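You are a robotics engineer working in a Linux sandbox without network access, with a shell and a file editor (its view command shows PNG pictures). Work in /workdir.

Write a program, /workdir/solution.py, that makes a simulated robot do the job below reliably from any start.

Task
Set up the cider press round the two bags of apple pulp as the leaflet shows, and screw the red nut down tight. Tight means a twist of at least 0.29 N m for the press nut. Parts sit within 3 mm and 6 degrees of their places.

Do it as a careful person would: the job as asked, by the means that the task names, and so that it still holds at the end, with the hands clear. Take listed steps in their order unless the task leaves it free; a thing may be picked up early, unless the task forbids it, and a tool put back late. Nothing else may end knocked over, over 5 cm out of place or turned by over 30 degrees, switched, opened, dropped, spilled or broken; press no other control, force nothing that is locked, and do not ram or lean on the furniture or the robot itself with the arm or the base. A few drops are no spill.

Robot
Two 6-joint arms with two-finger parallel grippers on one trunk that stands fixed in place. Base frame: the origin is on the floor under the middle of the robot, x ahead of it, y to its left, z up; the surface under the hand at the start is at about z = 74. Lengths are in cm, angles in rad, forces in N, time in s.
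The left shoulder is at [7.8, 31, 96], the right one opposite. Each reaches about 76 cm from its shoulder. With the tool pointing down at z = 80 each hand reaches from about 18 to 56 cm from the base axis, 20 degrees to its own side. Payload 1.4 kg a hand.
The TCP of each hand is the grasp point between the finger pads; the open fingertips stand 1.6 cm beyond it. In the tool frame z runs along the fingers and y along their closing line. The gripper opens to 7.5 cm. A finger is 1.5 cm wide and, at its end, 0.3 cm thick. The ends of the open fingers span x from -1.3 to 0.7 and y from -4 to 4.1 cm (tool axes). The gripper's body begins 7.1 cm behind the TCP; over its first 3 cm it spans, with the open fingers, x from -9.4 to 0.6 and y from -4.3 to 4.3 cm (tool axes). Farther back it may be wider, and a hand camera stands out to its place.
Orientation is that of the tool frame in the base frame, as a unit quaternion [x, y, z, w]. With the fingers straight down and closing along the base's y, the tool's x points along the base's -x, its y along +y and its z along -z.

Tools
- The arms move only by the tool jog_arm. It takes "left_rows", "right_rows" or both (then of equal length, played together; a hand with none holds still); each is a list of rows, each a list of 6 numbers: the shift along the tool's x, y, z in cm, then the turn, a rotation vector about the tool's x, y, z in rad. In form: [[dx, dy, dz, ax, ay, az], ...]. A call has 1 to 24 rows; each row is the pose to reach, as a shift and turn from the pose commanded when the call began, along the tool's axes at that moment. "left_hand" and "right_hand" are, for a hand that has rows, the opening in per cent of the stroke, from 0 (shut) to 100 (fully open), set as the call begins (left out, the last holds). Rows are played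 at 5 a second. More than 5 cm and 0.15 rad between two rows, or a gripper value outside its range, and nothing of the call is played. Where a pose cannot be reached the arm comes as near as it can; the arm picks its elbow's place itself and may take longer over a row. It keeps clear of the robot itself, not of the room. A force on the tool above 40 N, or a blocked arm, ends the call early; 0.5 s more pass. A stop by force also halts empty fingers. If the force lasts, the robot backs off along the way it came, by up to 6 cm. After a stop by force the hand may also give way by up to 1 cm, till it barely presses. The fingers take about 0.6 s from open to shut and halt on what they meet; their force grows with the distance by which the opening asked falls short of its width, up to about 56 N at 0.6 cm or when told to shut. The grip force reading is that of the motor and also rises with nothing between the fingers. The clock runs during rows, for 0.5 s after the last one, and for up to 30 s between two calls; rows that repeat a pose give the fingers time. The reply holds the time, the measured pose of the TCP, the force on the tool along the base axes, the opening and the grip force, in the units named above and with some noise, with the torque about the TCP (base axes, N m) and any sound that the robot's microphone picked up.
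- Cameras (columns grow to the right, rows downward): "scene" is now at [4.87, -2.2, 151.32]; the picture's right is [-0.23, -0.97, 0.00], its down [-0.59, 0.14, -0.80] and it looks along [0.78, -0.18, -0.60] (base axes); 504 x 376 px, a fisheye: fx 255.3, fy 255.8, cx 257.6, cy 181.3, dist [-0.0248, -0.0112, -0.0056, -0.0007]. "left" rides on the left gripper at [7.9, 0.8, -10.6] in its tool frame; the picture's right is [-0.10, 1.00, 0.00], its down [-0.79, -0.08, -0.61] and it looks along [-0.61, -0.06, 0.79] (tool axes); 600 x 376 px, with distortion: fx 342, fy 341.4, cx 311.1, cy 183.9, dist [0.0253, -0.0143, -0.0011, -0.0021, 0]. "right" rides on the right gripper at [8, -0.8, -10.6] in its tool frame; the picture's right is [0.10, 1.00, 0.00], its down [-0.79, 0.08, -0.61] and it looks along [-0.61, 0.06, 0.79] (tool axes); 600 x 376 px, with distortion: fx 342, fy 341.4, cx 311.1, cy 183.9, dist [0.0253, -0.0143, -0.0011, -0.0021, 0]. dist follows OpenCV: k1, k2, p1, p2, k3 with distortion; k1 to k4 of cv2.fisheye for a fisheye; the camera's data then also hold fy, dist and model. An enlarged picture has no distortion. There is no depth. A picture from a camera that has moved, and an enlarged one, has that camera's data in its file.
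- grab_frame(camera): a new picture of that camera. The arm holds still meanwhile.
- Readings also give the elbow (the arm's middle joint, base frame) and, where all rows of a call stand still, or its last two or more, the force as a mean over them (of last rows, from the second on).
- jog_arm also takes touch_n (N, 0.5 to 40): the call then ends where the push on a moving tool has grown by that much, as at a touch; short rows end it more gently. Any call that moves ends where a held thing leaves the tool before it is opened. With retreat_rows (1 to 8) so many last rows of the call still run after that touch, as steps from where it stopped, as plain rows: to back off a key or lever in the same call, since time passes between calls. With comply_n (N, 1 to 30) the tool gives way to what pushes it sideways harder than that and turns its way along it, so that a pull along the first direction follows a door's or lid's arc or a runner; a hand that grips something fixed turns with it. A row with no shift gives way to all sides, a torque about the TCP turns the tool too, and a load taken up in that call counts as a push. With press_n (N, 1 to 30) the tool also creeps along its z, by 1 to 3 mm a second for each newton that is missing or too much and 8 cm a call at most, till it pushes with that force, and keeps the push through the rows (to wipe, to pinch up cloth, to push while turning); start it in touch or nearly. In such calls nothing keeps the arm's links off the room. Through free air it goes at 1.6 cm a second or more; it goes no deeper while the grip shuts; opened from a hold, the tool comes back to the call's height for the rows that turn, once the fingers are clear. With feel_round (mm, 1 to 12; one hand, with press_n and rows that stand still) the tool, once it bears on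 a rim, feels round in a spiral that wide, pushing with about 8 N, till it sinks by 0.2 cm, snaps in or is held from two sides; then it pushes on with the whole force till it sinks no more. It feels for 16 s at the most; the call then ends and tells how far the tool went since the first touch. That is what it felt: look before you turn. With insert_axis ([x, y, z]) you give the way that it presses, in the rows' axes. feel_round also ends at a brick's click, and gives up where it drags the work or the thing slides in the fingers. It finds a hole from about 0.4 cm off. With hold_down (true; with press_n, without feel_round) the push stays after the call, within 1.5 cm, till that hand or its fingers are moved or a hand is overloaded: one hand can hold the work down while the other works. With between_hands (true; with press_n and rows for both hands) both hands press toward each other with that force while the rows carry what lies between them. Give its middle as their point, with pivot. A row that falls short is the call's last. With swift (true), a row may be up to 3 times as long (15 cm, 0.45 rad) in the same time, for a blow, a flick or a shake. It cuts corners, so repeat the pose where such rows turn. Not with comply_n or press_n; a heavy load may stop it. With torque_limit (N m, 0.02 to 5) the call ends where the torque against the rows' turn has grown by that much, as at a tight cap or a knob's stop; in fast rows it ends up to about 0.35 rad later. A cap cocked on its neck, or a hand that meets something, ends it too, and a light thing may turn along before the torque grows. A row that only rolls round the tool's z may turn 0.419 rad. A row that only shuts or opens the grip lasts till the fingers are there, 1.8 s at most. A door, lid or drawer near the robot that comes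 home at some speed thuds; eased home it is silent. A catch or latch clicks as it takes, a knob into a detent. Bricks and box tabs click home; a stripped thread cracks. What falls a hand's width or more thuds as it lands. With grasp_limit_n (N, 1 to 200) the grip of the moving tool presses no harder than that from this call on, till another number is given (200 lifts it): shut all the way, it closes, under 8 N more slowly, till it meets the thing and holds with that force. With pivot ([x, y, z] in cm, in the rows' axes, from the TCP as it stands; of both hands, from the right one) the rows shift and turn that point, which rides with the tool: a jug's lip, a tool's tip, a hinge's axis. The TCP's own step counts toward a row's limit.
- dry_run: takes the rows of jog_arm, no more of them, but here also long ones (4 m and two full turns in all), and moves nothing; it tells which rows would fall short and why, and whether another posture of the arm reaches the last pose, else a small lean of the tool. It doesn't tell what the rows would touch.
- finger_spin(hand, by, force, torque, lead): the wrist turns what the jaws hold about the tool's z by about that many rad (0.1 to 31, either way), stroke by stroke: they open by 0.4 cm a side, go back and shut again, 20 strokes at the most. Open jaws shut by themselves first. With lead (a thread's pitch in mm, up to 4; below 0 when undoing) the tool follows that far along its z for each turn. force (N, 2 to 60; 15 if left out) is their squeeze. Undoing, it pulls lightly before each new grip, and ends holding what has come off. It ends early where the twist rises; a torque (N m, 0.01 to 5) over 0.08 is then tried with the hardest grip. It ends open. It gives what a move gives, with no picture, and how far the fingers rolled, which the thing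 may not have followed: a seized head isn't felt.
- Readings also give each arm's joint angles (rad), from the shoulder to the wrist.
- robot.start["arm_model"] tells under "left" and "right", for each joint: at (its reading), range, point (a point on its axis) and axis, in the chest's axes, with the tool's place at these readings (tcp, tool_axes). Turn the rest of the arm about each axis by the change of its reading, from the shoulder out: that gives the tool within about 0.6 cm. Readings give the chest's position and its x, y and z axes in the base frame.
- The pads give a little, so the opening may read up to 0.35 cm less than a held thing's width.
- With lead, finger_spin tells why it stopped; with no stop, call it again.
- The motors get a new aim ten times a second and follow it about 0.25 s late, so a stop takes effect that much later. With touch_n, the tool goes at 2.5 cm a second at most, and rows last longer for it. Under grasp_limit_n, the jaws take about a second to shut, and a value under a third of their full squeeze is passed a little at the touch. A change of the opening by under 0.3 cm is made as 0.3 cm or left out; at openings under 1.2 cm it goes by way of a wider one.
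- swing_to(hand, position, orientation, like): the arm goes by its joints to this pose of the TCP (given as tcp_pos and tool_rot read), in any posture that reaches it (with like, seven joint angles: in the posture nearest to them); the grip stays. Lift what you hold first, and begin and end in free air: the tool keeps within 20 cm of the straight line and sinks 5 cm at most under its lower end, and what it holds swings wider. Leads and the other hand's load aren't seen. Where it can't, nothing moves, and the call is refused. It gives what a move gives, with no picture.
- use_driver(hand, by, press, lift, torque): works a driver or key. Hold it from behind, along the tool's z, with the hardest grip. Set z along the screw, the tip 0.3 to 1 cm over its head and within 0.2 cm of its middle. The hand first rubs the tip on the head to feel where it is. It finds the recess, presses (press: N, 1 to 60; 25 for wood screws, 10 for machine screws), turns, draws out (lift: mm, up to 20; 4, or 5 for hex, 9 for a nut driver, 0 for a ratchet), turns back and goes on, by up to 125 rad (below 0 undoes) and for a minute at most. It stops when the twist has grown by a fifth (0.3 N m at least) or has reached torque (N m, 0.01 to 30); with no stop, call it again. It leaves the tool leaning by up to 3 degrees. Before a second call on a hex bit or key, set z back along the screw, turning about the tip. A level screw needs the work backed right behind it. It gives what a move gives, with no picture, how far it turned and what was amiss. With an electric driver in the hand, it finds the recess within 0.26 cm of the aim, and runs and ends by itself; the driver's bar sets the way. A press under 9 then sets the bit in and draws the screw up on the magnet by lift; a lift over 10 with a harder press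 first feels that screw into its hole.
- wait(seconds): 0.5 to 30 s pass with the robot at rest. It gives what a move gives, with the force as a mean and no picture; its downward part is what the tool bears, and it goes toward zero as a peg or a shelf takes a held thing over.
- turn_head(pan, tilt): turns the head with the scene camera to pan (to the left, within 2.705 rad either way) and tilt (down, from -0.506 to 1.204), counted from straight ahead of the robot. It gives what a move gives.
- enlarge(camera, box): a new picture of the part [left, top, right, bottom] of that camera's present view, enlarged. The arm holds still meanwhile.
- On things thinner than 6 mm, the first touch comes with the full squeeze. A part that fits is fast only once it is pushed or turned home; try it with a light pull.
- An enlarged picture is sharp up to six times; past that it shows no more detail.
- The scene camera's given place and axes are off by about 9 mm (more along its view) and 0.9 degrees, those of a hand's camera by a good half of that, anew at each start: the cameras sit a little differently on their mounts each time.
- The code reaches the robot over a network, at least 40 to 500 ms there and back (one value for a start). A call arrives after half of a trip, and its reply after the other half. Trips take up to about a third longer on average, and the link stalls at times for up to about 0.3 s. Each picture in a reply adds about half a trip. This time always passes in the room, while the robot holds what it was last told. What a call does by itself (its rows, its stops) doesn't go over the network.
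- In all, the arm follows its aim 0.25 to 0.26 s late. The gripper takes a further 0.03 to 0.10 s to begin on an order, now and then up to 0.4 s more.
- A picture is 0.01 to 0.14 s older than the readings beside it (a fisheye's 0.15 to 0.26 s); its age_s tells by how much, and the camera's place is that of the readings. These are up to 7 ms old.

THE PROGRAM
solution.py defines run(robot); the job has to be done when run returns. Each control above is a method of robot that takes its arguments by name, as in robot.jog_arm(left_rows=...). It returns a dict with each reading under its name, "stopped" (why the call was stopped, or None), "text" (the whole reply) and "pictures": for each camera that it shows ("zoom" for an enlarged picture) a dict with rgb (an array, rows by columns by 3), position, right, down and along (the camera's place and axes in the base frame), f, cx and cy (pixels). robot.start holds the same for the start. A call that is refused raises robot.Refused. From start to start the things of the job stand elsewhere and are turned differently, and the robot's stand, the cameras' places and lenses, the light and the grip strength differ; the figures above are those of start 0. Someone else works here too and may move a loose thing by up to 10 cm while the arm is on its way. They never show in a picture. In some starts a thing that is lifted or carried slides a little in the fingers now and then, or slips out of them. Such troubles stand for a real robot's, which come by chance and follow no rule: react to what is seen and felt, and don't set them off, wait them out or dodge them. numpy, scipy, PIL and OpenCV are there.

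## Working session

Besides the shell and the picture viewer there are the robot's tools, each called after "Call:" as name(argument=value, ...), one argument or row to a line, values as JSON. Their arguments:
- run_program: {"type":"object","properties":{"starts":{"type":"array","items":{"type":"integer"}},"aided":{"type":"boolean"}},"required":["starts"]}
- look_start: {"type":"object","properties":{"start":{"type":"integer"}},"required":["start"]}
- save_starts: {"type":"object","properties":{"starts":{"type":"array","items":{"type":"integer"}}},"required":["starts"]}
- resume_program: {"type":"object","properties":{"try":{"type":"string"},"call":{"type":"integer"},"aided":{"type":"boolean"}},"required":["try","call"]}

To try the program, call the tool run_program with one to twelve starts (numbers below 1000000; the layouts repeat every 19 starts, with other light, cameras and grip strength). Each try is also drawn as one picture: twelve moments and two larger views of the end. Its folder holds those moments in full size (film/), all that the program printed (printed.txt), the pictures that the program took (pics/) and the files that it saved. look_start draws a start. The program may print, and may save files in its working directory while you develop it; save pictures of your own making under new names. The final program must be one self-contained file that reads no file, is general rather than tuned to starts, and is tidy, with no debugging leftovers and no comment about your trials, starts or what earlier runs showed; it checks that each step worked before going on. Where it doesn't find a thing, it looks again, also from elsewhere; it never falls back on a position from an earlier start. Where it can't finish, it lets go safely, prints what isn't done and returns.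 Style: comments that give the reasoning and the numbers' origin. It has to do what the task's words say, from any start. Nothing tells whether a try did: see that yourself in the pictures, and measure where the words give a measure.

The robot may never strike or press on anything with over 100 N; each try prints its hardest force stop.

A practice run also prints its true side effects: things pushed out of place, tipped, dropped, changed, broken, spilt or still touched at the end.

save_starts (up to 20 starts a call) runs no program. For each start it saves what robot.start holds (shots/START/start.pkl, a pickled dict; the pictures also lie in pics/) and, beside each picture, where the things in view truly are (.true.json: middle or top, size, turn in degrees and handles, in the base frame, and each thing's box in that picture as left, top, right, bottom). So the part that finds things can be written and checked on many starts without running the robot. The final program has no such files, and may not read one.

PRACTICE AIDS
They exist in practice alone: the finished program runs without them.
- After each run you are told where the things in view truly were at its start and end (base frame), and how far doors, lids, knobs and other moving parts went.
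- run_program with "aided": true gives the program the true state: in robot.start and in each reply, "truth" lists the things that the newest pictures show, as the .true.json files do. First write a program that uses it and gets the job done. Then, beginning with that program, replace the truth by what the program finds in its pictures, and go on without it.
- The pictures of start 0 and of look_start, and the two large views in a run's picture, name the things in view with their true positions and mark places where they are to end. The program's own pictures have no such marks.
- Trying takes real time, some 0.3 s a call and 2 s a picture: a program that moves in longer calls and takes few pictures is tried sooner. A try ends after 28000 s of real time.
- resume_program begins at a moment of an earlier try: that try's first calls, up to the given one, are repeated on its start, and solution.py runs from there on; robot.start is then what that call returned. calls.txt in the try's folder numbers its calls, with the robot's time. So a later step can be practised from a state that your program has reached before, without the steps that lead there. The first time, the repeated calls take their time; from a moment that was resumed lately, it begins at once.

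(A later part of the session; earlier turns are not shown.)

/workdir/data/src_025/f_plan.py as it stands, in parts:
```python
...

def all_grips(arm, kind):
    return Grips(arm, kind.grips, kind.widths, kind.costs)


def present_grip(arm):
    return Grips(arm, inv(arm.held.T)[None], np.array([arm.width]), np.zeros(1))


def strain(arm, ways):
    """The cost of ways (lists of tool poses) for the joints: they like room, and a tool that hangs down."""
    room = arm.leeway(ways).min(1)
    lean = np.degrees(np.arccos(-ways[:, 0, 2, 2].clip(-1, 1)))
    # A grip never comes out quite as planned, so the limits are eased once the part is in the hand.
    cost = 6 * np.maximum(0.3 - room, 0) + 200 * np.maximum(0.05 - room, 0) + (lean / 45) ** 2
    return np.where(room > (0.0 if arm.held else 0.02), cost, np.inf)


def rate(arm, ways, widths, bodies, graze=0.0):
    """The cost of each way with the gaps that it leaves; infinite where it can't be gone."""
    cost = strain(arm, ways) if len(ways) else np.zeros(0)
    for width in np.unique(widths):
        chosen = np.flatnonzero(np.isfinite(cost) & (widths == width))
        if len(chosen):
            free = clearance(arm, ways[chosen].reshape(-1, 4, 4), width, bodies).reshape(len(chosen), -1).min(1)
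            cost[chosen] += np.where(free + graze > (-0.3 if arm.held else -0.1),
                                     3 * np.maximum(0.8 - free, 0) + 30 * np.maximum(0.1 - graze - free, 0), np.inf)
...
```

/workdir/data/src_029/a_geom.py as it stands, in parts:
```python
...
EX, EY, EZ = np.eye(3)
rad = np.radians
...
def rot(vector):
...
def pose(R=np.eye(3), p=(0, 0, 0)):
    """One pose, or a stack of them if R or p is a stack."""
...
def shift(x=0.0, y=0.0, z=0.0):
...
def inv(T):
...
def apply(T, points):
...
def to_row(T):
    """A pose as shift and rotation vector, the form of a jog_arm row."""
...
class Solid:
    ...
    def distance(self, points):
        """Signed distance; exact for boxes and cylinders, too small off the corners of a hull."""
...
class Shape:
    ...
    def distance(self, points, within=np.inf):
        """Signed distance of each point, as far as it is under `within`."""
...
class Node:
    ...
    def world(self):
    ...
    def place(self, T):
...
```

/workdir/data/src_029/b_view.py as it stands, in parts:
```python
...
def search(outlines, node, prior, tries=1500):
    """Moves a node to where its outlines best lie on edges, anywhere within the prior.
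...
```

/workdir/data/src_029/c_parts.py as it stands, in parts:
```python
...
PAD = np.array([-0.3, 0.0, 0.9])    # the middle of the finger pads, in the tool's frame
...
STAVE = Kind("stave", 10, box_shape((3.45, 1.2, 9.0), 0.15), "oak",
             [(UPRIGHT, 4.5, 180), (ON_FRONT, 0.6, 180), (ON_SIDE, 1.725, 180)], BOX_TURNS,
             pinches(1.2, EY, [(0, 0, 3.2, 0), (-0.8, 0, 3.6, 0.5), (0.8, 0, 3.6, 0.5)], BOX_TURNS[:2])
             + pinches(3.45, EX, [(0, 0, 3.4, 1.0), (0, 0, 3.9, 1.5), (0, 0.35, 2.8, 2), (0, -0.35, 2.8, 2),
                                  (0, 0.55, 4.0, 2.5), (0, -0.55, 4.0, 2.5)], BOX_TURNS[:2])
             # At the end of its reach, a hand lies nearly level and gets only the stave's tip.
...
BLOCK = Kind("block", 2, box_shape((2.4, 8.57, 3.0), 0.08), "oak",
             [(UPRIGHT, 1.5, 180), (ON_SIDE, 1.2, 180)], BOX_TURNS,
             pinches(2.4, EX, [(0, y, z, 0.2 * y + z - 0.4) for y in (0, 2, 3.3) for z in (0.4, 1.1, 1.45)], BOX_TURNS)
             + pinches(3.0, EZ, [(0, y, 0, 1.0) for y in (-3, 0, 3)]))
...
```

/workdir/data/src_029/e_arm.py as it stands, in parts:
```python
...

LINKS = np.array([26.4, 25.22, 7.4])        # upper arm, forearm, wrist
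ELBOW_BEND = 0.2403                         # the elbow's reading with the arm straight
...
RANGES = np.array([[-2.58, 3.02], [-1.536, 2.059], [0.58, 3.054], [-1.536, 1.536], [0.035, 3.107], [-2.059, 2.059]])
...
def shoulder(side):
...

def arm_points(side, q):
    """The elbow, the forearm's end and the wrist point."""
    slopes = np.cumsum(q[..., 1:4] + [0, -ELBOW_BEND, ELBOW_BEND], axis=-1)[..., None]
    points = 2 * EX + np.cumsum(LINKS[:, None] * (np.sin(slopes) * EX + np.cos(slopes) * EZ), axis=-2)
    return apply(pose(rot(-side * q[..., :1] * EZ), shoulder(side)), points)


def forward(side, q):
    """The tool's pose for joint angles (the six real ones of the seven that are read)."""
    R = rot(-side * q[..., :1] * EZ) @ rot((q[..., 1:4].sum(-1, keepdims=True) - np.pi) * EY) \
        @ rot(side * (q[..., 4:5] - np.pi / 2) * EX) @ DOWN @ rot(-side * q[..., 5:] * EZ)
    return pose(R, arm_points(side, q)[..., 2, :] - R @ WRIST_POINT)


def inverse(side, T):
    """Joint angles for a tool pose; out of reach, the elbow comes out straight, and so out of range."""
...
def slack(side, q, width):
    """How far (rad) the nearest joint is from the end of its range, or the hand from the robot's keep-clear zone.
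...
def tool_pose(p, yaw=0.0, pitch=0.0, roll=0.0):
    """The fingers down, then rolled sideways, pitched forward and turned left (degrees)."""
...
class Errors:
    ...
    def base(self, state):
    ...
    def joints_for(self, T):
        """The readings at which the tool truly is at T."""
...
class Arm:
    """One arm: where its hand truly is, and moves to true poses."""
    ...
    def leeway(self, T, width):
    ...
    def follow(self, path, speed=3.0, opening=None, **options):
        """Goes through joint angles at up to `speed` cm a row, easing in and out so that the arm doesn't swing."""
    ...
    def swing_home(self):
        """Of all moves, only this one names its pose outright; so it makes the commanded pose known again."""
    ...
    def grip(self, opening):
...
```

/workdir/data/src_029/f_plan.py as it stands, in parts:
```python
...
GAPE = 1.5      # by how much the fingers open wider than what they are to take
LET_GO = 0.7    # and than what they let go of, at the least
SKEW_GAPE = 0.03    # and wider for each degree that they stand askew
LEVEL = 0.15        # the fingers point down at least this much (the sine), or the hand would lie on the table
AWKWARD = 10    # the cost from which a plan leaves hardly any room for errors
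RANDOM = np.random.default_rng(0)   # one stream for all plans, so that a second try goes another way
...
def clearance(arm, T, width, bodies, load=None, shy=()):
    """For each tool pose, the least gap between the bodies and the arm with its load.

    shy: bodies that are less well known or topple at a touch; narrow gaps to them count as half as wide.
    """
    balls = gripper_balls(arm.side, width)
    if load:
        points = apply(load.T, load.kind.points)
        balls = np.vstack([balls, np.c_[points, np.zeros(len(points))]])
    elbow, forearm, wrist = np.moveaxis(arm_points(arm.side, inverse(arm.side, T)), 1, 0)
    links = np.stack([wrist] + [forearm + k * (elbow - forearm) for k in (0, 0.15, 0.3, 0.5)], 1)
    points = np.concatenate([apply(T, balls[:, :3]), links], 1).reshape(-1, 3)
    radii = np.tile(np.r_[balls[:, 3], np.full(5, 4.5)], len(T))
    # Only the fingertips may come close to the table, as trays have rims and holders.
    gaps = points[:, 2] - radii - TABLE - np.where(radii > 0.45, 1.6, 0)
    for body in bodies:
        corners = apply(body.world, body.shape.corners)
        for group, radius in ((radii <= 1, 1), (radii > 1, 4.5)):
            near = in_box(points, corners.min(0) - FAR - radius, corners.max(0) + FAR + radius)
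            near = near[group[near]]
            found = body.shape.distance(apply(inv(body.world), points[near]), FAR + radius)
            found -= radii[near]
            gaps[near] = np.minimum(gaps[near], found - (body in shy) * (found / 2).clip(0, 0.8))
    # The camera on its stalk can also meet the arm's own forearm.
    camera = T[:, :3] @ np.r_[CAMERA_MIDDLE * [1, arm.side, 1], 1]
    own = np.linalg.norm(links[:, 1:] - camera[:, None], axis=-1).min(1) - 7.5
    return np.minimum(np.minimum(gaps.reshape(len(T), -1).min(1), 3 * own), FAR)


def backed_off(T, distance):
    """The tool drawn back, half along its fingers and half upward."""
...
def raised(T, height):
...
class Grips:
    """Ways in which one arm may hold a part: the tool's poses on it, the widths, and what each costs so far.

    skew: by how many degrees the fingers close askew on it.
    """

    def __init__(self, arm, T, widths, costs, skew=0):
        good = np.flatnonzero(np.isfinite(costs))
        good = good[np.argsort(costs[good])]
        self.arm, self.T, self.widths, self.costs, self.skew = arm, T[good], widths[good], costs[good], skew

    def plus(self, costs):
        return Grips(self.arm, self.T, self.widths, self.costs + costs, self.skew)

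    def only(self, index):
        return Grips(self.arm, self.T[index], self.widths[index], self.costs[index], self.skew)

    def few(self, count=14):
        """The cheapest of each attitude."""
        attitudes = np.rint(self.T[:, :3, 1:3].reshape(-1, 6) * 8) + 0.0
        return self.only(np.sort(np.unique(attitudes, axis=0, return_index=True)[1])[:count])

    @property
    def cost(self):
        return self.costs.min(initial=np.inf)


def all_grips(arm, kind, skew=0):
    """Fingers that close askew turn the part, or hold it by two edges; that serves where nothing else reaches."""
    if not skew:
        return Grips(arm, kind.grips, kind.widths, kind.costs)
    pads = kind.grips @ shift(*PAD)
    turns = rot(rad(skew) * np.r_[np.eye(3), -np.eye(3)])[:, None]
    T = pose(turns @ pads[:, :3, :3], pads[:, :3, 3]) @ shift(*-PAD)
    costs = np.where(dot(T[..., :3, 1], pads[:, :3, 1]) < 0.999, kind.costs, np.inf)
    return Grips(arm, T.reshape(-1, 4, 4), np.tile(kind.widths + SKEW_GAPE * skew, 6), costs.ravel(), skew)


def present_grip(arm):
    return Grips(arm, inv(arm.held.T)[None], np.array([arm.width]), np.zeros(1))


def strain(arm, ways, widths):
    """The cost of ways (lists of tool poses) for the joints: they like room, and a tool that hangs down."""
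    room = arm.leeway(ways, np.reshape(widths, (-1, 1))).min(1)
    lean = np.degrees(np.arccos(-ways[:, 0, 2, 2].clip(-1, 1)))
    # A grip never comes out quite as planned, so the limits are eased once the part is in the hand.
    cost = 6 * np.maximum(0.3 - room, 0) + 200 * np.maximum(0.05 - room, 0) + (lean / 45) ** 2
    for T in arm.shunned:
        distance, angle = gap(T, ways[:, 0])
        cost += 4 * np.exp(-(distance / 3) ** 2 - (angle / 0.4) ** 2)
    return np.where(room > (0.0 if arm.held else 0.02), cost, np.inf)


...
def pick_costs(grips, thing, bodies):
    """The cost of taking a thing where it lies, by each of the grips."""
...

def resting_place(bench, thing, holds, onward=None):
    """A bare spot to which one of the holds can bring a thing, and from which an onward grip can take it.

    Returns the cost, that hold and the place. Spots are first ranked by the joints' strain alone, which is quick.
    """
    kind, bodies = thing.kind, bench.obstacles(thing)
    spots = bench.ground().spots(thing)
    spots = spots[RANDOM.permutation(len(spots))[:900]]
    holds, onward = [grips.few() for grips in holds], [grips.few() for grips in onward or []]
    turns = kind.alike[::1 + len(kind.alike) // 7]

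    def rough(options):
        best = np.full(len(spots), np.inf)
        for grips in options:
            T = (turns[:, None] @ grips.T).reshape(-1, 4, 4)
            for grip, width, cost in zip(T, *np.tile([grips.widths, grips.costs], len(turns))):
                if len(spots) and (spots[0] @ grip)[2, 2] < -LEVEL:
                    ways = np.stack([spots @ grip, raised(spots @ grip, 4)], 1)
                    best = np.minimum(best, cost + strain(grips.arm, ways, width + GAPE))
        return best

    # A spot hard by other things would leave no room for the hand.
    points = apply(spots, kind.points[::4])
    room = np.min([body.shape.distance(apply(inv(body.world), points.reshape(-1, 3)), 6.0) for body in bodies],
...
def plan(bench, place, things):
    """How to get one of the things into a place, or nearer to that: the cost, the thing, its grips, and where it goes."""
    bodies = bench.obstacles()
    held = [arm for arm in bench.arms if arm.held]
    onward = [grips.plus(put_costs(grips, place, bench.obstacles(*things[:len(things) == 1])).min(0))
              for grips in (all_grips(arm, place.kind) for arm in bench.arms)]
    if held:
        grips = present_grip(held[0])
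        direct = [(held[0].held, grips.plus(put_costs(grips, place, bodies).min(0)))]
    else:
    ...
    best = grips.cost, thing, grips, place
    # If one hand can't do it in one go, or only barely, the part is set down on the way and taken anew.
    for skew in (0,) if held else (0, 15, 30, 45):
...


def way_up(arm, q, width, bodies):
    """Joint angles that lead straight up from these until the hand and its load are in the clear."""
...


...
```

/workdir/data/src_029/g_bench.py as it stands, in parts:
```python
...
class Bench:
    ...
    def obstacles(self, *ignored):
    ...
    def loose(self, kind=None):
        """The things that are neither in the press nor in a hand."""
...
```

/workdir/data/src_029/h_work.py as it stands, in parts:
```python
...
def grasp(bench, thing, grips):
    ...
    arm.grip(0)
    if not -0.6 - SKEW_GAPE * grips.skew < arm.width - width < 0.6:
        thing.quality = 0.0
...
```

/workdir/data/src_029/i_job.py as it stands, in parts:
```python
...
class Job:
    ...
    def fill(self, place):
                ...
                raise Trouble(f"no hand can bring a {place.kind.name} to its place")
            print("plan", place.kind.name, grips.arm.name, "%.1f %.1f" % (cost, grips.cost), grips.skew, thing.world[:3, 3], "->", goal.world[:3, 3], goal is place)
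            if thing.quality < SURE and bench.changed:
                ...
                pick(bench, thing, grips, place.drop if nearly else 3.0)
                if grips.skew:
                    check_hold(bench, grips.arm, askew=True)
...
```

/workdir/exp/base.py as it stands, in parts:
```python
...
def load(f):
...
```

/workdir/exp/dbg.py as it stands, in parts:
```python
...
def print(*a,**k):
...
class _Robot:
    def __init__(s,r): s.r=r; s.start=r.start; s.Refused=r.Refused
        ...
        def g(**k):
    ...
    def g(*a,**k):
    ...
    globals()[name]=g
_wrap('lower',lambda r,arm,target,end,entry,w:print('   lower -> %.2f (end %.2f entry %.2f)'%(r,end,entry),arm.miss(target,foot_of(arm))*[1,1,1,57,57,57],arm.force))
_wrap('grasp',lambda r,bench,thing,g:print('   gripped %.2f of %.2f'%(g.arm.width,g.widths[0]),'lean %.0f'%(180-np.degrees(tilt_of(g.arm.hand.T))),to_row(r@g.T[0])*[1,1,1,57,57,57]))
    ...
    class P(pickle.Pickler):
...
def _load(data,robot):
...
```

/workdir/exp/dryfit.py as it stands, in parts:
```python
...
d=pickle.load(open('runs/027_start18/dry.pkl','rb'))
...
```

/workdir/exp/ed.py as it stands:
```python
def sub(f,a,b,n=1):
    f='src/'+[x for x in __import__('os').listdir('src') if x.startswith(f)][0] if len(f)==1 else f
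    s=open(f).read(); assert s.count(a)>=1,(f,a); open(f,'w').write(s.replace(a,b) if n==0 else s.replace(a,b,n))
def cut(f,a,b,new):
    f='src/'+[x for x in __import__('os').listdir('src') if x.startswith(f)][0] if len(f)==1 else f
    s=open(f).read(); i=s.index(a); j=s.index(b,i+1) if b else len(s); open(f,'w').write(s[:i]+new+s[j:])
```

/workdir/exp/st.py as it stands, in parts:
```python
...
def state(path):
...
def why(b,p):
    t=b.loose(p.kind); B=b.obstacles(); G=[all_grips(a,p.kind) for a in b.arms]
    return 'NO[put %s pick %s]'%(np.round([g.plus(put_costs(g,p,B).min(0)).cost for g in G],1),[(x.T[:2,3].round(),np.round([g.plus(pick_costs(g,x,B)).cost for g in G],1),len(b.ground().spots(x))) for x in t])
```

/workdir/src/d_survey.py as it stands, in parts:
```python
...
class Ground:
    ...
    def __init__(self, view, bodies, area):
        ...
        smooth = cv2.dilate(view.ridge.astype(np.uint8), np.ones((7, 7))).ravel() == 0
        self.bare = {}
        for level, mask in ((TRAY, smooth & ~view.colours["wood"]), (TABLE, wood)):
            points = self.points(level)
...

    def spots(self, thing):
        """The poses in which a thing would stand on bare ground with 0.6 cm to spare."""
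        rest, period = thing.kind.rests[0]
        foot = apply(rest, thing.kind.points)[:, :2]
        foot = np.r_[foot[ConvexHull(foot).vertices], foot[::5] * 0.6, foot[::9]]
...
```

```bash
cd /workdir && export OMP_NUM_THREADS=1 OPENBLAS_NUM_THREADS=1; cat > /tmp/e.py <<'E'
exec(open('exp/ed.py').read())
# joint-5 motor
cut('e','def arm_points','def forward','''def arm_points(side, q):
    """The elbow, the forearm's end, the wrist point, and the middle of the motor that sticks out from there."""
    slopes = np.cumsum(q[..., 1:4] + [0, -ELBOW_BEND, ELBOW_BEND], axis=-1)[..., [0, 1, 2, 2], None] - np.c_[[0, 0, 0, np.pi / 2]]
    points = 2 * EX + np.cumsum(LINKS[:, None] * (np.sin(slopes) * EX + np.cos(slopes) * EZ), axis=-2)
    return apply(pose(rot(-side * q[..., :1] * EZ), shoulder(side)), points)


''')
sub('e','LINKS = np.array([26.4, 25.22, 7.4])        # upper arm, forearm, wrist','LINKS = np.array([26.4, 25.22, 7.4, 6.3])   # upper arm, forearm, wrist, and the motor square to that')
sub('f','''    elbow, forearm, wrist = np.moveaxis(arm_points(arm.side, inverse(arm.side, T)), 1, 0)
    links = np.stack([wrist] + [forearm + k * (elbow - forearm) for k in (0, 0.15, 0.3, 0.5)], 1)
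''','''    elbow, forearm, wrist, motor = np.moveaxis(arm_points(arm.side, inverse(arm.side, T)), 1, 0)
    links = np.stack([wrist, motor] + [forearm + k * (elbow - forearm) for k in (0, 0.15, 0.3, 0.5)], 1)
''')
sub('f','np.full(5, 4.5)','np.full(6, 4.5)')
sub('f','links[:, 1:] - camera','links[:, 2:] - camera')
# skewed grips
cut('f','SKEW_GAPE =','LEVEL =','')
sub('f','''    skew: by how many degrees the fingers close askew on it.
''','''    askew: whether the fingers close askew on it.
''')
sub('f','def __init__(self, arm, T, widths, costs, skew=0):','def __init__(self, arm, T, widths, costs, askew=False):')
sub('f','self.costs, self.skew = arm, T[good], widths[good], costs[good], skew','self.costs, self.askew = arm, T[good], widths[good], costs[good], askew')
sub('f','self.costs + costs, self.skew)','self.costs + costs, self.askew)')
sub('f','self.costs[index], self.skew)','self.costs[index], self.askew)')
cut('f','def all_grips','def present_grip','''def all_grips(arm, kind):
    return Grips(arm, kind.grips, kind.widths, kind.costs)


def skewed_grips(arm, kind, count=60000):
    """Fingers that close askew turn the part, or hold it by two edges; that serves where nothing else reaches.

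    These grips are drawn at random round the square ones. They cost the more, the more
    askew they are and the less of each pad meets the face of the part that it is to press on.
    """
    k, skews = RANDOM.integers(len(kind.grips), size=count), rad(RANDOM.uniform(0, 50, (count, 1)))
    pads, widths = kind.grips[k] @ shift(*PAD), kind.widths[k]
    headings, swivels = (rot(RANDOM.uniform(-most, most, (count, 1)) * EY) for most in (np.pi, 0.1))
    moves = pose(rot(skews * headings[:, 0]) @ swivels, RANDOM.uniform(-1, 1, (count, 3)) * [1, 0, 1])
    spots = apply(moves, np.array([(x, 0, z) for x in np.arange(0.6, -1.1, -0.4) for z in np.arange(0.4, -1.3, -0.4) if x > z - 0.7]))
    shares = []
    for side in (-1, 1):
        met = spots + moves[:, None, :3, 1] * ((side * widths[:, None] / 2 - spots[..., 1]) / np.cos(skews))[..., None]
        shares.append((kind.shape.distance(apply(pads, met).reshape(-1, 3), 0.2) < 0.05).reshape(count, -1).mean(1))
    share, skews = np.min(shares, axis=0), skews[:, 0]
    costs = np.where(share > 0.2, 10 * skews ** 2 + 1.5 / (share + 1e-9), np.inf)
    return Grips(arm, pads @ moves @ shift(*-PAD), (widths / np.cos(skews) + np.tan(skews)).round(1), costs, True)


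''')
sub('f','''    # A grip never comes out quite as planned, so the limits are eased once the part is in the hand.
''','')
sub('f','room > (0.0 if arm.held else 0.02)','room > 0')
cut('f','def resting_place','    spots = spots[RANDOM','''def resting_place(bench, thing, holds, onward=None):
    """A bare spot to which one of the holds can bring a thing, and from which an onward grip can take it.

    Returns the cost, that hold and the place. A held thing is laid on its side if it can't well be stood up.
    """
    best, ground = (np.inf, None, None), bench.ground()
    for rest in thing.kind.rests[:None if holds[0].arm.held else 1]:
        if best[0] > 2 * AWKWARD:
            best = min(best, best_spot(bench, thing, ground.spots(thing, *rest), holds, onward), key=lambda option: option[0])
    return best


def best_spot(bench, thing, spots, holds, onward):
    """Spots are first ranked by the joints' strain alone, which is quick."""
    kind, bodies = thing.kind, bench.obstacles(thing)
''')
cut('f','    # If one hand can','def way_up','''    if best[0] < AWKWARD:
        return best
    # If one hand can't do it in one go, or only barely, the part is set down on the way and taken anew.
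    holds = {thing: [present_grip(held[0])] if held else
             [grips.plus(pick_costs(grips, thing, bodies)) for grips in (all_grips(arm, place.kind) for arm in bench.arms)]
             for thing in things}
    for thing in sorted(holds, key=lambda thing: min(grips.cost for grips in holds[thing]))[:2]:
        if any(len(grips.T) for grips in holds[thing]):
            cost, grips, spot = resting_place(bench, thing, holds[thing], onward)
            if cost + 1 < best[0]:
                best = cost + 1, thing, grips, spot
    # Where it goes from a skewed grip is planned once it is seen how it hangs in the fingers.
    for grips in (skewed_grips(arm, place.kind) for arm in bench.arms if not held and best[0] > 2 * AWKWARD):
        for thing in things:
            hold = grips.plus(pick_costs(grips, thing, bodies))
            if hold.cost + 2 * AWKWARD < best[0]:
                best = hold.cost + 2 * AWKWARD, thing, hold, None
    return best


''')
sub('d','def spots(self, thing):','def spots(self, thing, rest, period):')
sub('d','''        rest, period = thing.kind.rests[0]
''','')
sub('d','''        self.bare = {}
''','''        # The rim may show no edge but its outer one, which is seen up to 2 cm farther out than it is.
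        smooth &= cv2.dilate(wood.astype(np.uint8).reshape(view.size[::-1]), np.ones((41, 41))).ravel() == 0
        self.bare = {}
''')
sub('h','-0.6 - SKEW_GAPE * grips.skew <','-0.6 - 2 * grips.askew <')
sub('i','if grips.skew:','if grips.askew:')
sub('i','grips.skew, thing.world[:3, 3], "->", goal.world[:3, 3]','grips.askew, thing.world[:3, 3], "->", goal and goal.world[:3, 3]')
E
python3 /tmp/e.py; sed -i 's/entry,w:print/entry,w=():print/' exp/dbg.py; sed -i 's/len(b.ground().spots(x))/len(b.ground().spots(x,*x.kind.rests[0]))/' exp/st.py
cat > /tmp/a.py <<'E'
exec(open('exp/st.py').read())
np.set_printoptions(precision=2,suppress=True,linewidth=190)
def show(b,t):
  for a in b.arms:
    t0=time.time(); g=skewed_grips(a,t.kind); n=len(g.T); c=pick_costs(g,t,b.obstacles()); print(a.name,n,np.isfinite(c).sum(),'%.1fs'%(time.time()-t0))
    for i in np.argsort(c+g.costs)[:4]:
        if np.isfinite(c[i]):
            T=t.world@g.T[i]; print('   room %.2f cost %.1f+%.1f w %.1f'%(a.leeway(T,g.widths[i]+GAPE),c[i],g.costs[i],g.widths[i]),a.errors.joints_for(T),'z',T[:3,2],'y',T[:3,1],'pad',(g.T[i]@np.r_[PAD,1])[:3],clearance(a,T[None],g.widths[i]+GAPE,b.obstacles()))
job=_load(open('runs/029_start89/state0902.bin','rb').read(),None); b=job.bench
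t=[t for t in b.loose(STAVE) if t.T[0,3]>70][0]; show(b,t)
job,b=state('runs/029_start94/state1005.bin'); t=b.loose(BLOCK)[0]
for x in (20.3,20.7):
    t.T=shift(x,-30,75.9); show(b,t)
q=np.array([.3,.5,1.5,.8,1.5,0]); P=arm_points(1,q); s=q[1:4].sum(); print(P[3]-P[2], 6.3*rot(-q[0]*EZ)@[-np.cos(s),0,np.sin(s)])
E
python3 /tmp/a.py
```

```text
left 33530 0 2.0s
right 33628 0 1.7s
left 46572 0 3.7s
right 46566 0 4.5s
left 46492 0 4.3s
right 46474 12 7.6s
   room 0.00 cost 12.2+5.8 w 2.9 [ 0.13  0.29  2.54  0.7   1.59 -1.51] z [-0.31 -0.05 -0.95] y [-0.95 -0.04  0.32] pad [-0.   -1.52  0.81] [0.7]
   room 0.00 cost 12.2+5.9 w 2.9 [ 0.05  0.29  2.53  0.73  1.57 -1.62] z [-0.33 -0.01 -0.94] y [-0.94 -0.08  0.33] pad [-0.   -2.35  0.96] [0.66]
   room 0.00 cost 13.4+5.2 w 3.1 [-0.58  0.61  2.27  0.9   1.49  1.01] z [-0.4   0.37 -0.84] y [ 0.91  0.03 -0.42] pad [-0.   -2.46  0.66] [0.27]
   room 0.00 cost 12.6+6.3 w 3.0 [ 0.08  0.33  2.48  0.79  1.43 -1.66] z [-0.38  0.12 -0.92] y [-0.92 -0.15  0.36] pad [0.   0.65 0.8 ] [0.63]
[ 5.67 -1.75  2.11] [ 5.67 -1.75  2.11]
```

```bash
cd /workdir && export OMP_NUM_THREADS=1 OPENBLAS_NUM_THREADS=1; ls exp data | tr '\n' ' '; grep -l dry_run exp/*; cat > /tmp/a.py <<'E'
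exec(open('exp/st.py').read())
np.set_printoptions(precision=2,suppress=True,linewidth=190)
job,b=state('runs/029_start94/state1005.bin'); t=b.loose(BLOCK)[0]; a=b.arms[1]
t.T=shift(20.7,-30,75.9)
print('robot frame',(inv(a.errors.base(a.errors.state))@t.T)[:3,3])
g=skewed_grips(a,BLOCK,200000); T=t.T@g.T; k=np.flatnonzero(T[:,2,2]<-.3); g=g.only(k); T=t.T@g.T
for gape in (1.5,0.8):
    room=a.leeway(T[:,None],(g.widths+gape)[:,None])[:,0]; k=np.flatnonzero(room>-0.03)
    fr=np.array([clearance(a,T[i][None],g.widths[i]+gape,b.obstacles())[0] for i in k]); k,fr=k[fr>0.05],fr[fr>0.05]
    print(gape,len(k))
    for j in np.argsort(-room[k])[:8]:
        i=k[j]; print('  room %.1f cm free %.2f cost %.1f w %.1f'%(15*room[i],fr[j],g.costs[i],g.widths[i]),'z',T[i,:3,2],'y',T[i,:3,1],'x',T[i,:3,0],'pad',T[i,:3]@np.r_[PAD,1]-t.T[:3,3], 15*a.leeway(np.array([backed_off(T[i],4.5),raised(T[i],3)]),g.widths[i]+gape))
E
python3 /tmp/a.py
```

```text
data: all.pkl colours.pkl feats.pkl finger.pkl pano rel.pkl solution_025.py src_025 src_028 src_029 v1.pkl v19.pkl v22.pkl v23.pkl v26.pkl v27.pkl v29.pkl v31.pkl v32.pkl v33.pkl v34.pkl v35.pkl v36.pkl v37.pkl v49.pkl v6.pkl w19.pkl w22.pkl w23.pkl w26.pkl w27.pkl w28.pkl w29.pkl w31.pkl w32.pkl w33.pkl w34.pkl w35.pkl w36.pkl w37.pkl  exp: allfit.py ba.py bagfit.py bagq.py base.py colours.py dbg.py dettest.py dry.py dryfit.py dryfit2.py dryfit3.py e1.py e10.py e2.py e3.py e4.py e5.py e6.py e7.py e8.py e9.py e_dry.py ed.py fall.py feas.py fingerfit.py gview.py hist.py ins.py kin.py map.py panfit.py panos.py panos2.py rl.py st.py t0.py t1.py t2.py t3.py t4.py tilt.py exp/dry.py
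exp/e1.py
exp/e_dry.py
robot frame [ 20.26 -30.8   75.46]
1.5 636
  room 0.2 cm free 0.14 cost 8.5 w 3.6 z [-0.57 -0.07 -0.82] y [-0.82 -0.06  0.57] x [ 0.09 -1.    0.02] pad [ 0.   -3.35  0.63] [1.59 0.24]
  room 0.2 cm free 0.24 cost 11.2 w 3.9 z [-0.61  0.18 -0.77] y [-0.78 -0.32  0.54] x [ 0.15 -0.93 -0.34] pad [ 0.   -2.06  0.71] [0.81 0.18]
  room 0.1 cm free 0.59 cost 7.4 w 3.3 z [-0.46 -0.03 -0.89] y [-0.87 -0.18  0.46] x [ 0.17 -0.98 -0.06] pad [ 0.   -2.66  0.79] [1.2  0.13]
  room 0.1 cm free 0.59 cost 7.6 w 3.4 z [-0.49 -0.03 -0.87] y [-0.86 -0.15  0.48] x [ 0.15 -0.99 -0.05] pad [ 0.   -2.31  0.61] [1.26 0.13]
  room 0.1 cm free 0.36 cost 10.4 w 3.7 z [-0.58  0.09 -0.81] y [-0.82 -0.1   0.57] x [ 0.02 -0.99 -0.13] pad [ 0.   -2.85  0.73] [1.5  0.13]
  room 0.1 cm free 0.28 cost 7.7 w 3.6 z [-0.54  0.17 -0.83] y [-0.83 -0.29  0.48] x [ 0.16 -0.94 -0.3 ] pad [0.   0.08 0.51] [1.38 0.11]
  room 0.1 cm free 0.26 cost 6.5 w 3.5 z [-0.5   0.09 -0.86] y [-0.84 -0.26  0.47] x [ 0.18 -0.96 -0.21] pad [ 0.   -0.52  0.39] [1.28 0.1 ]
  room 0.1 cm free 0.20 cost 5.7 w 3.5 z [-0.49  0.28 -0.83] y [-0.84 -0.43  0.35] x [ 0.25 -0.86 -0.44] pad [0.   2.89 0.26] [0.14 0.09]
0.8 716
  room 0.5 cm free 0.24 cost 8.5 w 3.6 z [-0.57 -0.07 -0.82] y [-0.82 -0.06  0.57] x [ 0.09 -1.    0.02] pad [ 0.   -3.35  0.63] [1.86 0.51]
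  room 0.5 cm free 0.07 cost 10.8 w 3.8 z [-0.58 -0.03 -0.81] y [-0.8  -0.18  0.58] x [ 0.17 -0.98 -0.08] pad [ 0.   -3.8   0.23] [1.86 0.48]
  room 0.4 cm free 0.23 cost 11.2 w 3.9 z [-0.61  0.18 -0.77] y [-0.78 -0.32  0.54] x [ 0.15 -0.93 -0.34] pad [ 0.   -2.06  0.71] [0.81 0.44]
  room 0.4 cm free 0.14 cost 6.0 w 3.5 z [-0.54 -0.06 -0.84] y [-0.84  0.06  0.53] x [-0.02 -1.    0.09] pad [ 0.   -3.59  0.11] [1.7  0.43]
  room 0.4 cm free 0.28 cost 7.4 w 3.3 z [-0.46 -0.03 -0.89] y [-0.87 -0.18  0.46] x [ 0.17 -0.98 -0.06] pad [ 0.   -2.66  0.79] [1.49 0.42]
  room 0.4 cm free 0.08 cost 5.1 w 2.8 z [-0.3   0.49 -0.82] y [ 0.95  0.15 -0.26] x [0.   0.86 0.51] pad [0.   1.8  1.09] [1.16 0.43]
  room 0.4 cm free 0.29 cost 7.6 w 3.4 z [-0.49 -0.03 -0.87] y [-0.86 -0.15  0.48] x [ 0.15 -0.99 -0.05] pad [ 0.   -2.31  0.61] [1.55 0.41]
  room 0.4 cm free 0.10 cost 6.0 w 3.5 z [-0.51  0.07 -0.86] y [-0.84 -0.24  0.48] x [ 0.17 -0.97 -0.18] pad [0.   0.51 0.15] [1.62 0.41]
```

```bash
cd /workdir && cat exp/dry.py; cat exp/dryfit3.py; cat build.py; find runs -name 'dry*' | head
```

```text
import pickle,re
np.set_printoptions(precision=2,suppress=True,linewidth=190)
def run(robot):
    rng=np.random.default_rng(int(abs(robot.start['left_tcp_pos'][0])*1000)+int(robot.start['pictures']['scene']['rgb'].sum())); out=[]
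    arms=[Arm(robot,n) for n in ('left','right')]
    for a in arms: a.follow([a.rest]); a.swing_home()
    while len(out)<450:
        a=arms[rng.integers(2)]; s=a.side; wild=rng.random()<0.3
        if wild:
            q1=rng.uniform(RANGES[:,0],RANGES[:,1]); q1[0]=rng.uniform(-1,1.3); T=forward(s,q1)
            if not(T[0,3]>25 and 77<T[2,3]<115 and T[2,2]<-0.2): continue
            q2=q1.copy(); q2[2:]=rng.uniform(RANGES[2:,0],RANGES[2:,1]); path=forward(s,np.linspace(q1,q2,17)[1:])
            if gap(path[-1],T)[1]>2.5: continue
        else:
            T=tool_pose((rng.uniform(24,42),s*rng.uniform(-12,58),rng.uniform(76,104)),rng.uniform(-180,180),rng.normal()*20,rng.normal()*20); q1=inverse(s,T)
            th=rng.uniform(0,1.4); d=unit([-np.cos(th),rng.normal()*0.3,-np.sin(th)]); path=np.array([shift(*(d*k))@T for k in np.arange(1,17)*1.5])
        if slack(q1)<0.05: continue
        ok=np.cumprod(slack(inverse(s,path))>0.01).sum()
        if ok<4: continue
        rows=np.r_[forward(s,np.linspace(a.rest,q1,7)[1:]),path[:ok]]
        try: t=robot.dry_run(**{a.name+'_rows':to_row(inv(a.aim)@rows).tolist()})['text']
        except robot.Refused as e: continue
        out.append((s,wild,rows,t))
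    pickle.dump(out,open('dry.pkl','wb'))
s_=open('exp/dryfit2.py').read(); exec(s_[:s_.index('def free')])
def free(p,T,W):
    o=np.ones(len(T)); B=[]; F=p.reshape(-1,4)
    for sg in (1,-1): B+=[np.c_[f[0]*o,sg*(W/2+f[1]),f[2]*o,f[3]*o] for f in F[:3]]+[o[:,None]*F[3]*[1,sg,1,1]]
    B+=[o[:,None]*F[4]]; B=np.stack(B,1)
    return zone(apply(T,B[...,:3]),[14,42,85.1,6,30,3.7])-B[...,3]
p0=np.ravel([[0,0,.6,3.4],[-.5,1,-5.6,4.4],[-6.5,0,-6,5.3],[-7.5,3.5,-8,3.4],[9.1,-.9,-12.4,3.9]])
def res(p):
    e=free(p,TT,W).min(1)+s; return np.r_[e*np.where(e>0,1.5,1),(p-p0)*0.1]
r=least_squares(res,p0,loss='soft_l1',f_scale=.4); e=free(r.x,TT,W).min(1)+s
print(r.x.reshape(-1,4).round(1).tolist(),np.percentile(e,[0,5,25,50,75,95,99,100]),np.bincount(free(r.x,TT,W).argmin(1)))
for i in np.argsort(-e)[:5]: print(e[i].round(2),W[i],TT[i][:3,3],TT[i][:3,2],TT[i][:3,0],free(r.x,TT,W)[i].argmin())
import glob,sys,base64
s=''.join(open(f).read() for f in sorted(glob.glob('src/*.py')))
for f in sys.argv[1:]:
    s+='\n\n'+(open(f).read() if f.endswith('.py') else '_STATE=%r; _CALL=%d\n'%(base64.b64encode(open(f,'rb').read()),int(f[-8:-4])))
open('solution.py','w').write(s); compile(s,'solution.py','exec'); print(len(s.splitlines()),'lines')
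runs/023_start3/dry.pkl
runs/027_start18/dry.pkl
runs/023_start5/dry.pkl
```

```bash
cd /workdir && cat > exp/dry2.py <<'E'
import pickle,re
np.set_printoptions(precision=2,suppress=True,linewidth=190)
def run(robot):
    arms=[Arm(robot,n) for n in ('left','right')]
    for a in arms: a.follow([a.rest]); a.swing_home()
    a=arms[1]; out=[]
    for w in (3.4,):
        a.grip(w)
        for y,z in ((-31,77.3),(-27,77.3),(-34,77.3),(-20,77.3),(-31,75.5)):
          for yaw in (90,-90):
            for roll,pitch in ((0,0),(10,0),(20,0),(30,0),(20,30),(20,-25),(10,40),(0,50)):
                xs=np.arange(23.4,16,-0.4)[:18]
                T=np.array([tool_pose((x,y,z),yaw,pitch,-roll*np.sign(yaw)) for x in xs]); q=inverse(-1,T)
                if T[0,0,2]>0.01: T=np.array([tool_pose((x,y,z),yaw,pitch,roll*np.sign(yaw)) for x in xs]); q=inverse(-1,T)
                ok=np.cumprod(np.minimum(q-RANGES[:,0],RANGES[:,1]-q).min(-1)>0).sum()
                if ok<6: continue
                q0=inverse(-1,shift(5,0,5)@T[0])
                rows=np.r_[forward(-1,np.linspace(a.rest,q0,7)[1:]),T[:ok]]
                try: t=robot.dry_run(right_rows=to_row(inv(a.aim)@rows).tolist())['text']
                except robot.Refused as e: t=str(e)
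                out.append((w,rows,t)); m=re.findall(r'row (\d+)',t); k=int(m[0])-7 if m else None
                s=slack(-1,q[:ok],w); mine=xs[(s<0).argmax()] if (s<0).any() else None
                print(y,z,yaw,roll,pitch,'first short',None if k is None else round(xs[k],1) if k>=0 else k,'mine',mine and round(mine,1),'joints to',round(xs[ok-1],1),t[:130].replace('\n',' ') if len(out)<3 else '')
    pickle.dump(out,open('dry2.pkl','wb'))
E
python3 build.py exp/dry2.py
```

```text
2582 lines
```

Call:
run_program(
  starts=[18],
)

```text
start 18: the program ran to its end; ended at 25 s after 66 calls; force stops 0; side effects: none; picture: runs/030_start18/film.png
truly, at the start (base frame, cm): press pan middle [32.2, -8.6, 83.8], turned -88.0 degrees; oak stave middle [20.4, 22.3, 78.9], turned 59.0 degrees; oak stave middle [26.5, 18.0, 78.9], turned -90.0 degrees; oak stave middle [29.9, 20.0, 78.9], turned -70.0 degrees; oak stave middle [37.2, 22.7, 78.9], turned 160.0 degrees; oak stave middle [44.5, 18.0, 78.9], turned -90.0 degrees; oak stave middle [20.5, 11.0, 78.9], turned -90.0 degrees; oak stave middle [26.5, 11.0, 78.9], turned -90.0 degrees; oak stave middle [23.6, 12.2, 78.9], turned 98.0 degrees; oak stave middle [38.5, 11.0, 78.9], turned -90.0 degrees; oak stave middle [46.9, 13.3, 78.9], turned -30.0 degrees; basket hoop middle [39.3, -42.5, 75.3], turned -90.0 degrees; pulp bag middle [40.0, 28.0, 77.6], turned 0.0 degrees; half board middle [26.6, -45.2, 76.1], turned -90.0 degrees; press block middle [19.5, -31.0, 75.9], turned 0.0 degrees; pulp bag middle [25.0, 28.0, 77.6], turned 0.0 degrees
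truly, at the end (base frame, cm): press pan middle [32.2, -8.6, 83.8], turned -88.0 degrees; oak stave middle [20.4, 22.3, 78.9], turned 59.0 degrees; oak stave middle [26.5, 18.0, 78.9], turned -90.0 degrees; oak stave middle [29.9, 20.0, 78.9], turned -70.0 degrees; oak stave middle [37.2, 22.7, 78.9], turned 160.0 degrees; oak stave middle [44.5, 18.0, 78.9], turned -90.0 degrees; oak stave middle [20.5, 11.0, 78.9], turned -90.0 degrees; oak stave middle [26.5, 11.0, 78.9], turned -90.0 degrees; oak stave middle [23.6, 12.2, 78.9], turned 98.0 degrees; oak stave middle [38.5, 11.0, 78.9], turned -90.0 degrees; oak stave middle [46.9, 13.3, 78.9], turned -30.0 degrees; basket hoop middle [39.3, -42.5, 75.3], turned -90.0 degrees; pulp bag middle [40.0, 28.0, 77.6], turned 0.0 degrees; half board middle [26.6, -45.2, 76.1], turned -90.0 degrees; press block middle [19.5, -31.0, 75.9], turned 0.0 degrees; pulp bag middle [25.0, 28.0, 77.6], turned 0.0 degrees
.6 
-27 77.3 -90 10 0 first short 19.0 mine 20.2 joints to 16.6 
-27 77.3 -90 20 0 first short 18.2 mine 19.4 joints to 16.6 
-27 77.3 -90 30 0 first short 17.4 mine 19.4 joints to 16.6 
-27 77.3 -90 20 -25 first short 18.2 mine 19.4 joints to 16.6 
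-34 77.3 90 0 0 first short 20.2 mine 21.4 joints to 16.6 
-34 77.3 90 10 0 first short 19.0 mine 20.2 joints to 16.6 
-34 77.3 90 20 0 first short 18.2 mine 19.4 joints to 16.6 
-34 77.3 90 30 0 first short 17.4 mine 19.4 joints to 16.6 
-34 77.3 90 20 -25 first short 18.2 mine 19.4 joints to 16.6 
-34 77.3 -90 0 0 first short 20.2 mine 21.4 joints to 16.6 
-34 77.3 -90 10 0 first short 19.0 mine 20.2 joints to 16.6 
-34 77.3 -90 20 0 first short 18.2 mine 19.4 joints to 16.6 
-34 77.3 -90 30 0 first short 17.4 mine 19.4 joints to 16.6 
-34 77.3 -90 20 30 first short 18.2 mine 19.4 joints to 16.6 
-34 77.3 -90 20 -25 first short 18.2 mine 19.4 joints to 16.6 
-34 77.3 -90 10 40 first short 19.0 mine 20.2 joints to 16.6 
-20 77.3 90 0 0 first short 20.2 mine 21.4 joints to 16.6 
-20 77.3 90 10 0 first short 19.0 mine 20.2 joints to 16.6 
-20 77.3 90 20 0 first short 18.2 mine 19.4 joints to 16.6 
-20 77.3 90 30 0 first short 17.4 mine 19.4 joints to 16.6 
-20 77.3 90 20 30 first short 18.2 mine 19.4 joints to 16.6 
-20 77.3 90 20 -25 first short 18.2 mine 19.4 joints to 16.6 
-20 77.3 90 10 40 first short 19.0 mine 20.2 joints to 16.6 
-20 77.3 90 0 50 first short 20.2 mine 21.4 joints to 16.6 
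-20 77.3 -90 0 0 first short 20.2 mine 21.4 joints to 16.6 
-20 77.3 -90 10 0 first short 19.4 mine 20.2 joints to 16.6 
-20 77.3 -90 20 0 first short 18.2 mine 19.4 joints to 16.6 
-20 77.3 -90 30 0 first short 17.4 mine 19.4 joints to 16.6 
-20 77.3 -90 20 -25 first short 18.2 mine 19.4 joints to 16.6 
-31 75.5 90 0 0 first short 20.2 mine 21.4 joints to 16.6 
-31 75.5 90 10 0 first short 19.0 mine 20.2 joints to 16.6 
-31 75.5 90 20 0 first short 18.2 mine 19.4 joints to 16.6 
-31 75.5 90 30 0 first short 17.4 mine 19.4 joints to 16.6 
-31 75.5 90 20 30 first short 18.2 mine 19.4 joints to 16.6 
-31 75.5 90 20 -25 first short 18.2 mine 19.4 joints to 16.6 
-31 75.5 -90 0 0 first short 20.2 mine 21.4 joints to 16.6 
-31 75.5 -90 10 0 first short 19.0 mine 20.2 joints to 16.6 
-31 75.5 -90 20 0 first short 18.2 mine 19.4 joints to 16.6 
-31 75.5 -90 30 0 first short 17.4 mine 19.4 joints to 16.6 
-31 75.5 -90 20 30 first short 18.2 mine 19.4 joints to 16.6 
-31 75.5 -90 20 -25 first short 18.2 mine 19.4 joints to 16.6
```

```bash
cd /workdir && export OMP_NUM_THREADS=1 OPENBLAS_NUM_THREADS=1; cp runs/030_start18/dry2.pkl data/; for r in 023_start3 023_start5 027_start18; do cp runs/$r/dry.pkl data/dry_$r.pkl; done; cat exp/dryfit2.py; python3 - <<'E'
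import pickle
o=pickle.load(open('data/dry2.pkl','rb'))
print(len(o)); print(o[0][2][:900]); print(o[3][2][:900])
E
```

```text
s_=open('exp/dryfit.py').read(); exec(s_[:s_.index('print(len(S)')])
W=np.array([s[0] for s in S]); TT=np.array([s[1] for s in S]); s=np.array([s[2] for s in S])
def zone(P,g):
    x,y,z=np.moveaxis(P,-1,0)
    D=np.array([x-g[0],np.abs(y)-g[1],z-g[2]]); plate=np.linalg.norm(np.maximum(D,0),axis=0)+np.minimum(D.max(0),0)
    column=np.linalg.norm([x-g[3],np.abs(y)-g[4],np.maximum(z-97.3,0)],axis=0)-g[5]
    return np.minimum(plate,column)
def free(p,T,W,n):
    o=np.ones(len(T)); B=[]; F=p[6:6+4*n].reshape(-1,4); C=p[6+4*n:].reshape(-1,4)
    for sg in (1,-1): B+=[np.c_[f[0]*o,sg*(W/2+f[1]),f[2]*o,f[3]*o] for f in F]
    B+=[o[:,None]*c for c in C]; B=np.stack(B,1)
    return zone(apply(T,B[...,:3]),p[:6])-B[...,3]
rng=np.random.default_rng(0); best=[]
for n,F,C in ((3,[[-.2,0,.9,1.3],[-.5,.5,-5.5,3],[-7,.5,-6,3]],[[8.6,-.9,-12.1,2.3]]),
          (3,[[-.2,0,.9,1.3],[-.5,.5,-5.5,2],[-7,.5,-6,2]],[[8.6,-.9,-12.1,2.3],[-8,3,-7.5,2.5],[-8,-3,-7.5,2.5],[-1,3,-7.5,2.5],[-1,-3,-7.5,2.5]]),
          (2,[[-.2,0,.9,1.3],[-2,.5,-3,3]],[[8.6,-.9,-12.1,2.3],[-4.4,0,-8,6.5]]),
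          (1,[[-.2,0,.9,1.3]],[[8.6,-.9,-12.1,2.3],[-4.4,0,-8,6.5]])):
    p0=np.r_[15.8,41.8,85.2,6.6,30.4,4.8,np.ravel(F),np.ravel(C)]
    def res(p): return np.r_[free(p,TT,W,n).min(1)+s,(p-p0)*0.1]
    r=min((least_squares(res,p0+rng.normal(size=len(p0))*.5*(k>0),loss='soft_l1',f_scale=.2) for k in range(6)),key=lambda r:r.cost); e=res(r.x)[:len(s)]
    print(round(r.cost,2),r.x[:6].round(2),r.x[6:].reshape(-1,4).round(1).tolist()); print('  fit',np.percentile(e,[0,5,25,50,75,95,99,100]),np.bincount(free(r.x,TT,W,n).argmin(1)))
61
right hand would fall short: row 15, 16, 17, 18, 19, 20, 21, 22, 23, 24 (row 15: the arm would meet the robot's body; short by 0.6 cm and 0.0 rad; no clear posture reaches the last pose from here)
right hand would fall short: row 22, 23, 24 (row 22: the arm would meet the robot's body; short by 0.6 cm and 0.0 rad; no clear posture reaches the last pose from here)
```

```bash
cd /workdir && export OMP_NUM_THREADS=1 OPENBLAS_NUM_THREADS=1; sed -n '1,/^print(len(S)/p' exp/dryfit.py; cat > exp/dryfit4.py <<'E'
s_=open('exp/dryfit2.py').read(); exec(s_[:s_.index('def free')])
n0=len(s); extra=[]
for w,rows,t in pickle.load(open('data/dry2.pkl','rb')):
    m=re.search(r"\(row (\d+): the arm would meet the robot's body; short by ([\d.]+)",t)
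    if m and int(m[1])>7: extra.append((w,rows[int(m[1])-1],float(m[2])))
W=np.r_[W,[e[0] for e in extra]]; TT=np.r_[TT,[e[1] for e in extra]]; s=np.r_[s,[e[2] for e in extra]]
def zone(P,g):
    x,y,z=np.moveaxis(P,-1,0)
    D=np.array([x-g[0],np.abs(y)-g[1],np.maximum(z-g[2],g[6]-z)]); plate=np.linalg.norm(np.maximum(D,0),axis=0)+np.minimum(D.max(0),0)
    column=np.linalg.norm([x-g[3],np.abs(y)-g[4],np.maximum(z-97.3,0)],axis=0)-g[5]
    return np.minimum(plate,column)
def free(p,T,W):
    o=np.ones(len(T)); B=[]; F=p[1:].reshape(-1,4)
    for sg in (1,-1): B+=[np.c_[f[0]*o,sg*(W/2+f[1]),f[2]*o,f[3]*o] for f in F[:3]]+[o[:,None]*F[3]*[1,sg,1,1]]
    B+=[o[:,None]*F[4]]; B=np.stack(B,1)
    return zone(apply(T,B[...,:3]),[14,42,85.1,6,30,3.7,p[0]])-B[...,3]
cur=np.r_[0,np.ravel([[0,-.1,.6,3.4],[-.5,1,-5.5,4.4],[-6.1,-.2,-6,5.5],[-9.7,3.9,-9.3,3.2],[9.1,-.9,-12.2,3.9]])]
def rep(p):
    e=free(p,TT,W).min(1)+s; print(p[0].round(1),p[1:].reshape(-1,4).round(1).tolist(),'\n old',np.percentile(e[:n0],[0,5,25,50,75,95,99,100]).round(2),'\n new',np.percentile(e[n0:],[0,5,25,50,75,95,100]).round(2),np.bincount(free(p,TT,W).argmin(1)))
rep(cur)
for z in (78,80,82,84):
    p0=cur.copy(); p0[0]=z
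    def res(p):
        e=free(p,TT,W).min(1)+s; return np.r_[e*np.where(e>0,1.5,1),(p-p0)*0.1]
    r=least_squares(res,p0,loss='soft_l1',f_scale=.4); print(round(r.cost,1)); rep(r.x)
E
python3 exp/dryfit4.py
```

```text
import glob,re
for f in sorted(glob.glob('src/*.py'))+['dev.py']: exec(open(f).read())
from scipy.optimize import least_squares
d=pickle.load(open('runs/027_start18/dry.pkl','rb'))
S=[];OK=[]
for w,T,t in d:
    m=re.search(r'\(row (\d+): the arm would meet the robot.s body; short by ([\d.]+) cm',t)
    if m and int(m[1])>1: S.append((w,T[int(m[1])-1],float(m[2]))); OK.append((w,T[int(m[1])-2]))
    elif 'fall short' not in t: OK.append((w,T[-1]))
print(len(S),len(OK), set(re.sub(r'[\d.,]+','',t)[-150:].strip() for _,_,t in d))
0.0 [[0.0, -0.1, 0.6, 3.4], [-0.5, 1.0, -5.5, 4.4], [-6.1, -0.2, -6.0, 5.5], [-9.7, 3.9, -9.3, 3.2], [9.1, -0.9, -12.2, 3.9]] 
 old [-2.23 -0.96 -0.22 -0.06  0.1   0.42  0.72  1.18] 
 new [-1.29 -1.09 -0.51 -0.51 -0.4  -0.3  -0.3 ] [68 46 17 10 60 26  3  0 45]
13.9
79.7 [[0.0, -0.1, 0.7, 3.4], [0.0, 1.2, -5.4, 3.9], [-6.2, -0.3, -5.9, 5.5], [-8.1, 0.7, -9.9, 6.6], [9.1, -0.9, -12.2, 3.9]] 
 old [-2.58 -0.87 -0.17 -0.03  0.1   0.47  0.66  1.17] 
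 new [-0.39 -0.24 -0.14 -0.14 -0.08  0.05  0.1 ] [55 48 27 12 45 29 13  1 45]
14.0
79.7 [[0.1, -0.0, 0.8, 3.3], [-0.2, 0.9, -5.4, 4.2], [-6.2, -0.3, -5.9, 5.4], [-8.1, 1.8, -10.2, 5.6], [9.1, -0.9, -12.2, 3.9]] 
 old [-2.64 -0.88 -0.16 -0.03  0.1   0.47  0.63  1.17] 
 new [-0.62 -0.26 -0.16 -0.16 -0.08  0.06  0.08] [55 47 23 17 45 29  9  5 45]
13.8
79.7 [[0.1, -0.1, 0.7, 3.4], [-0.2, 0.9, -5.5, 4.2], [-6.1, -0.3, -5.9, 5.5], [-9.0, 3.0, -9.4, 4.1], [9.1, -0.9, -12.2, 3.9]] 
 old [-2.21 -0.84 -0.17 -0.03  0.09  0.48  0.72  1.88] 
 new [-0.33 -0.25 -0.15 -0.15 -0.09  0.05  0.08] [55 48 27 12 45 30 13  1 44]
14.4
79.6 [[0.1, -0.0, 0.8, 3.4], [-0.1, 0.9, -5.5, 4.2], [-6.3, -0.2, -5.9, 5.4], [-8.7, 4.0, -8.6, 3.1], [9.1, -0.9, -12.2, 3.9]] 
 old [-2.21 -0.76 -0.18 -0.04  0.09  0.49  1.09  2.72] 
 new [-0.32 -0.29 -0.14 -0.14 -0.11  0.04  0.1 ] [55 49 23 15 45 30  9  5 44]
```

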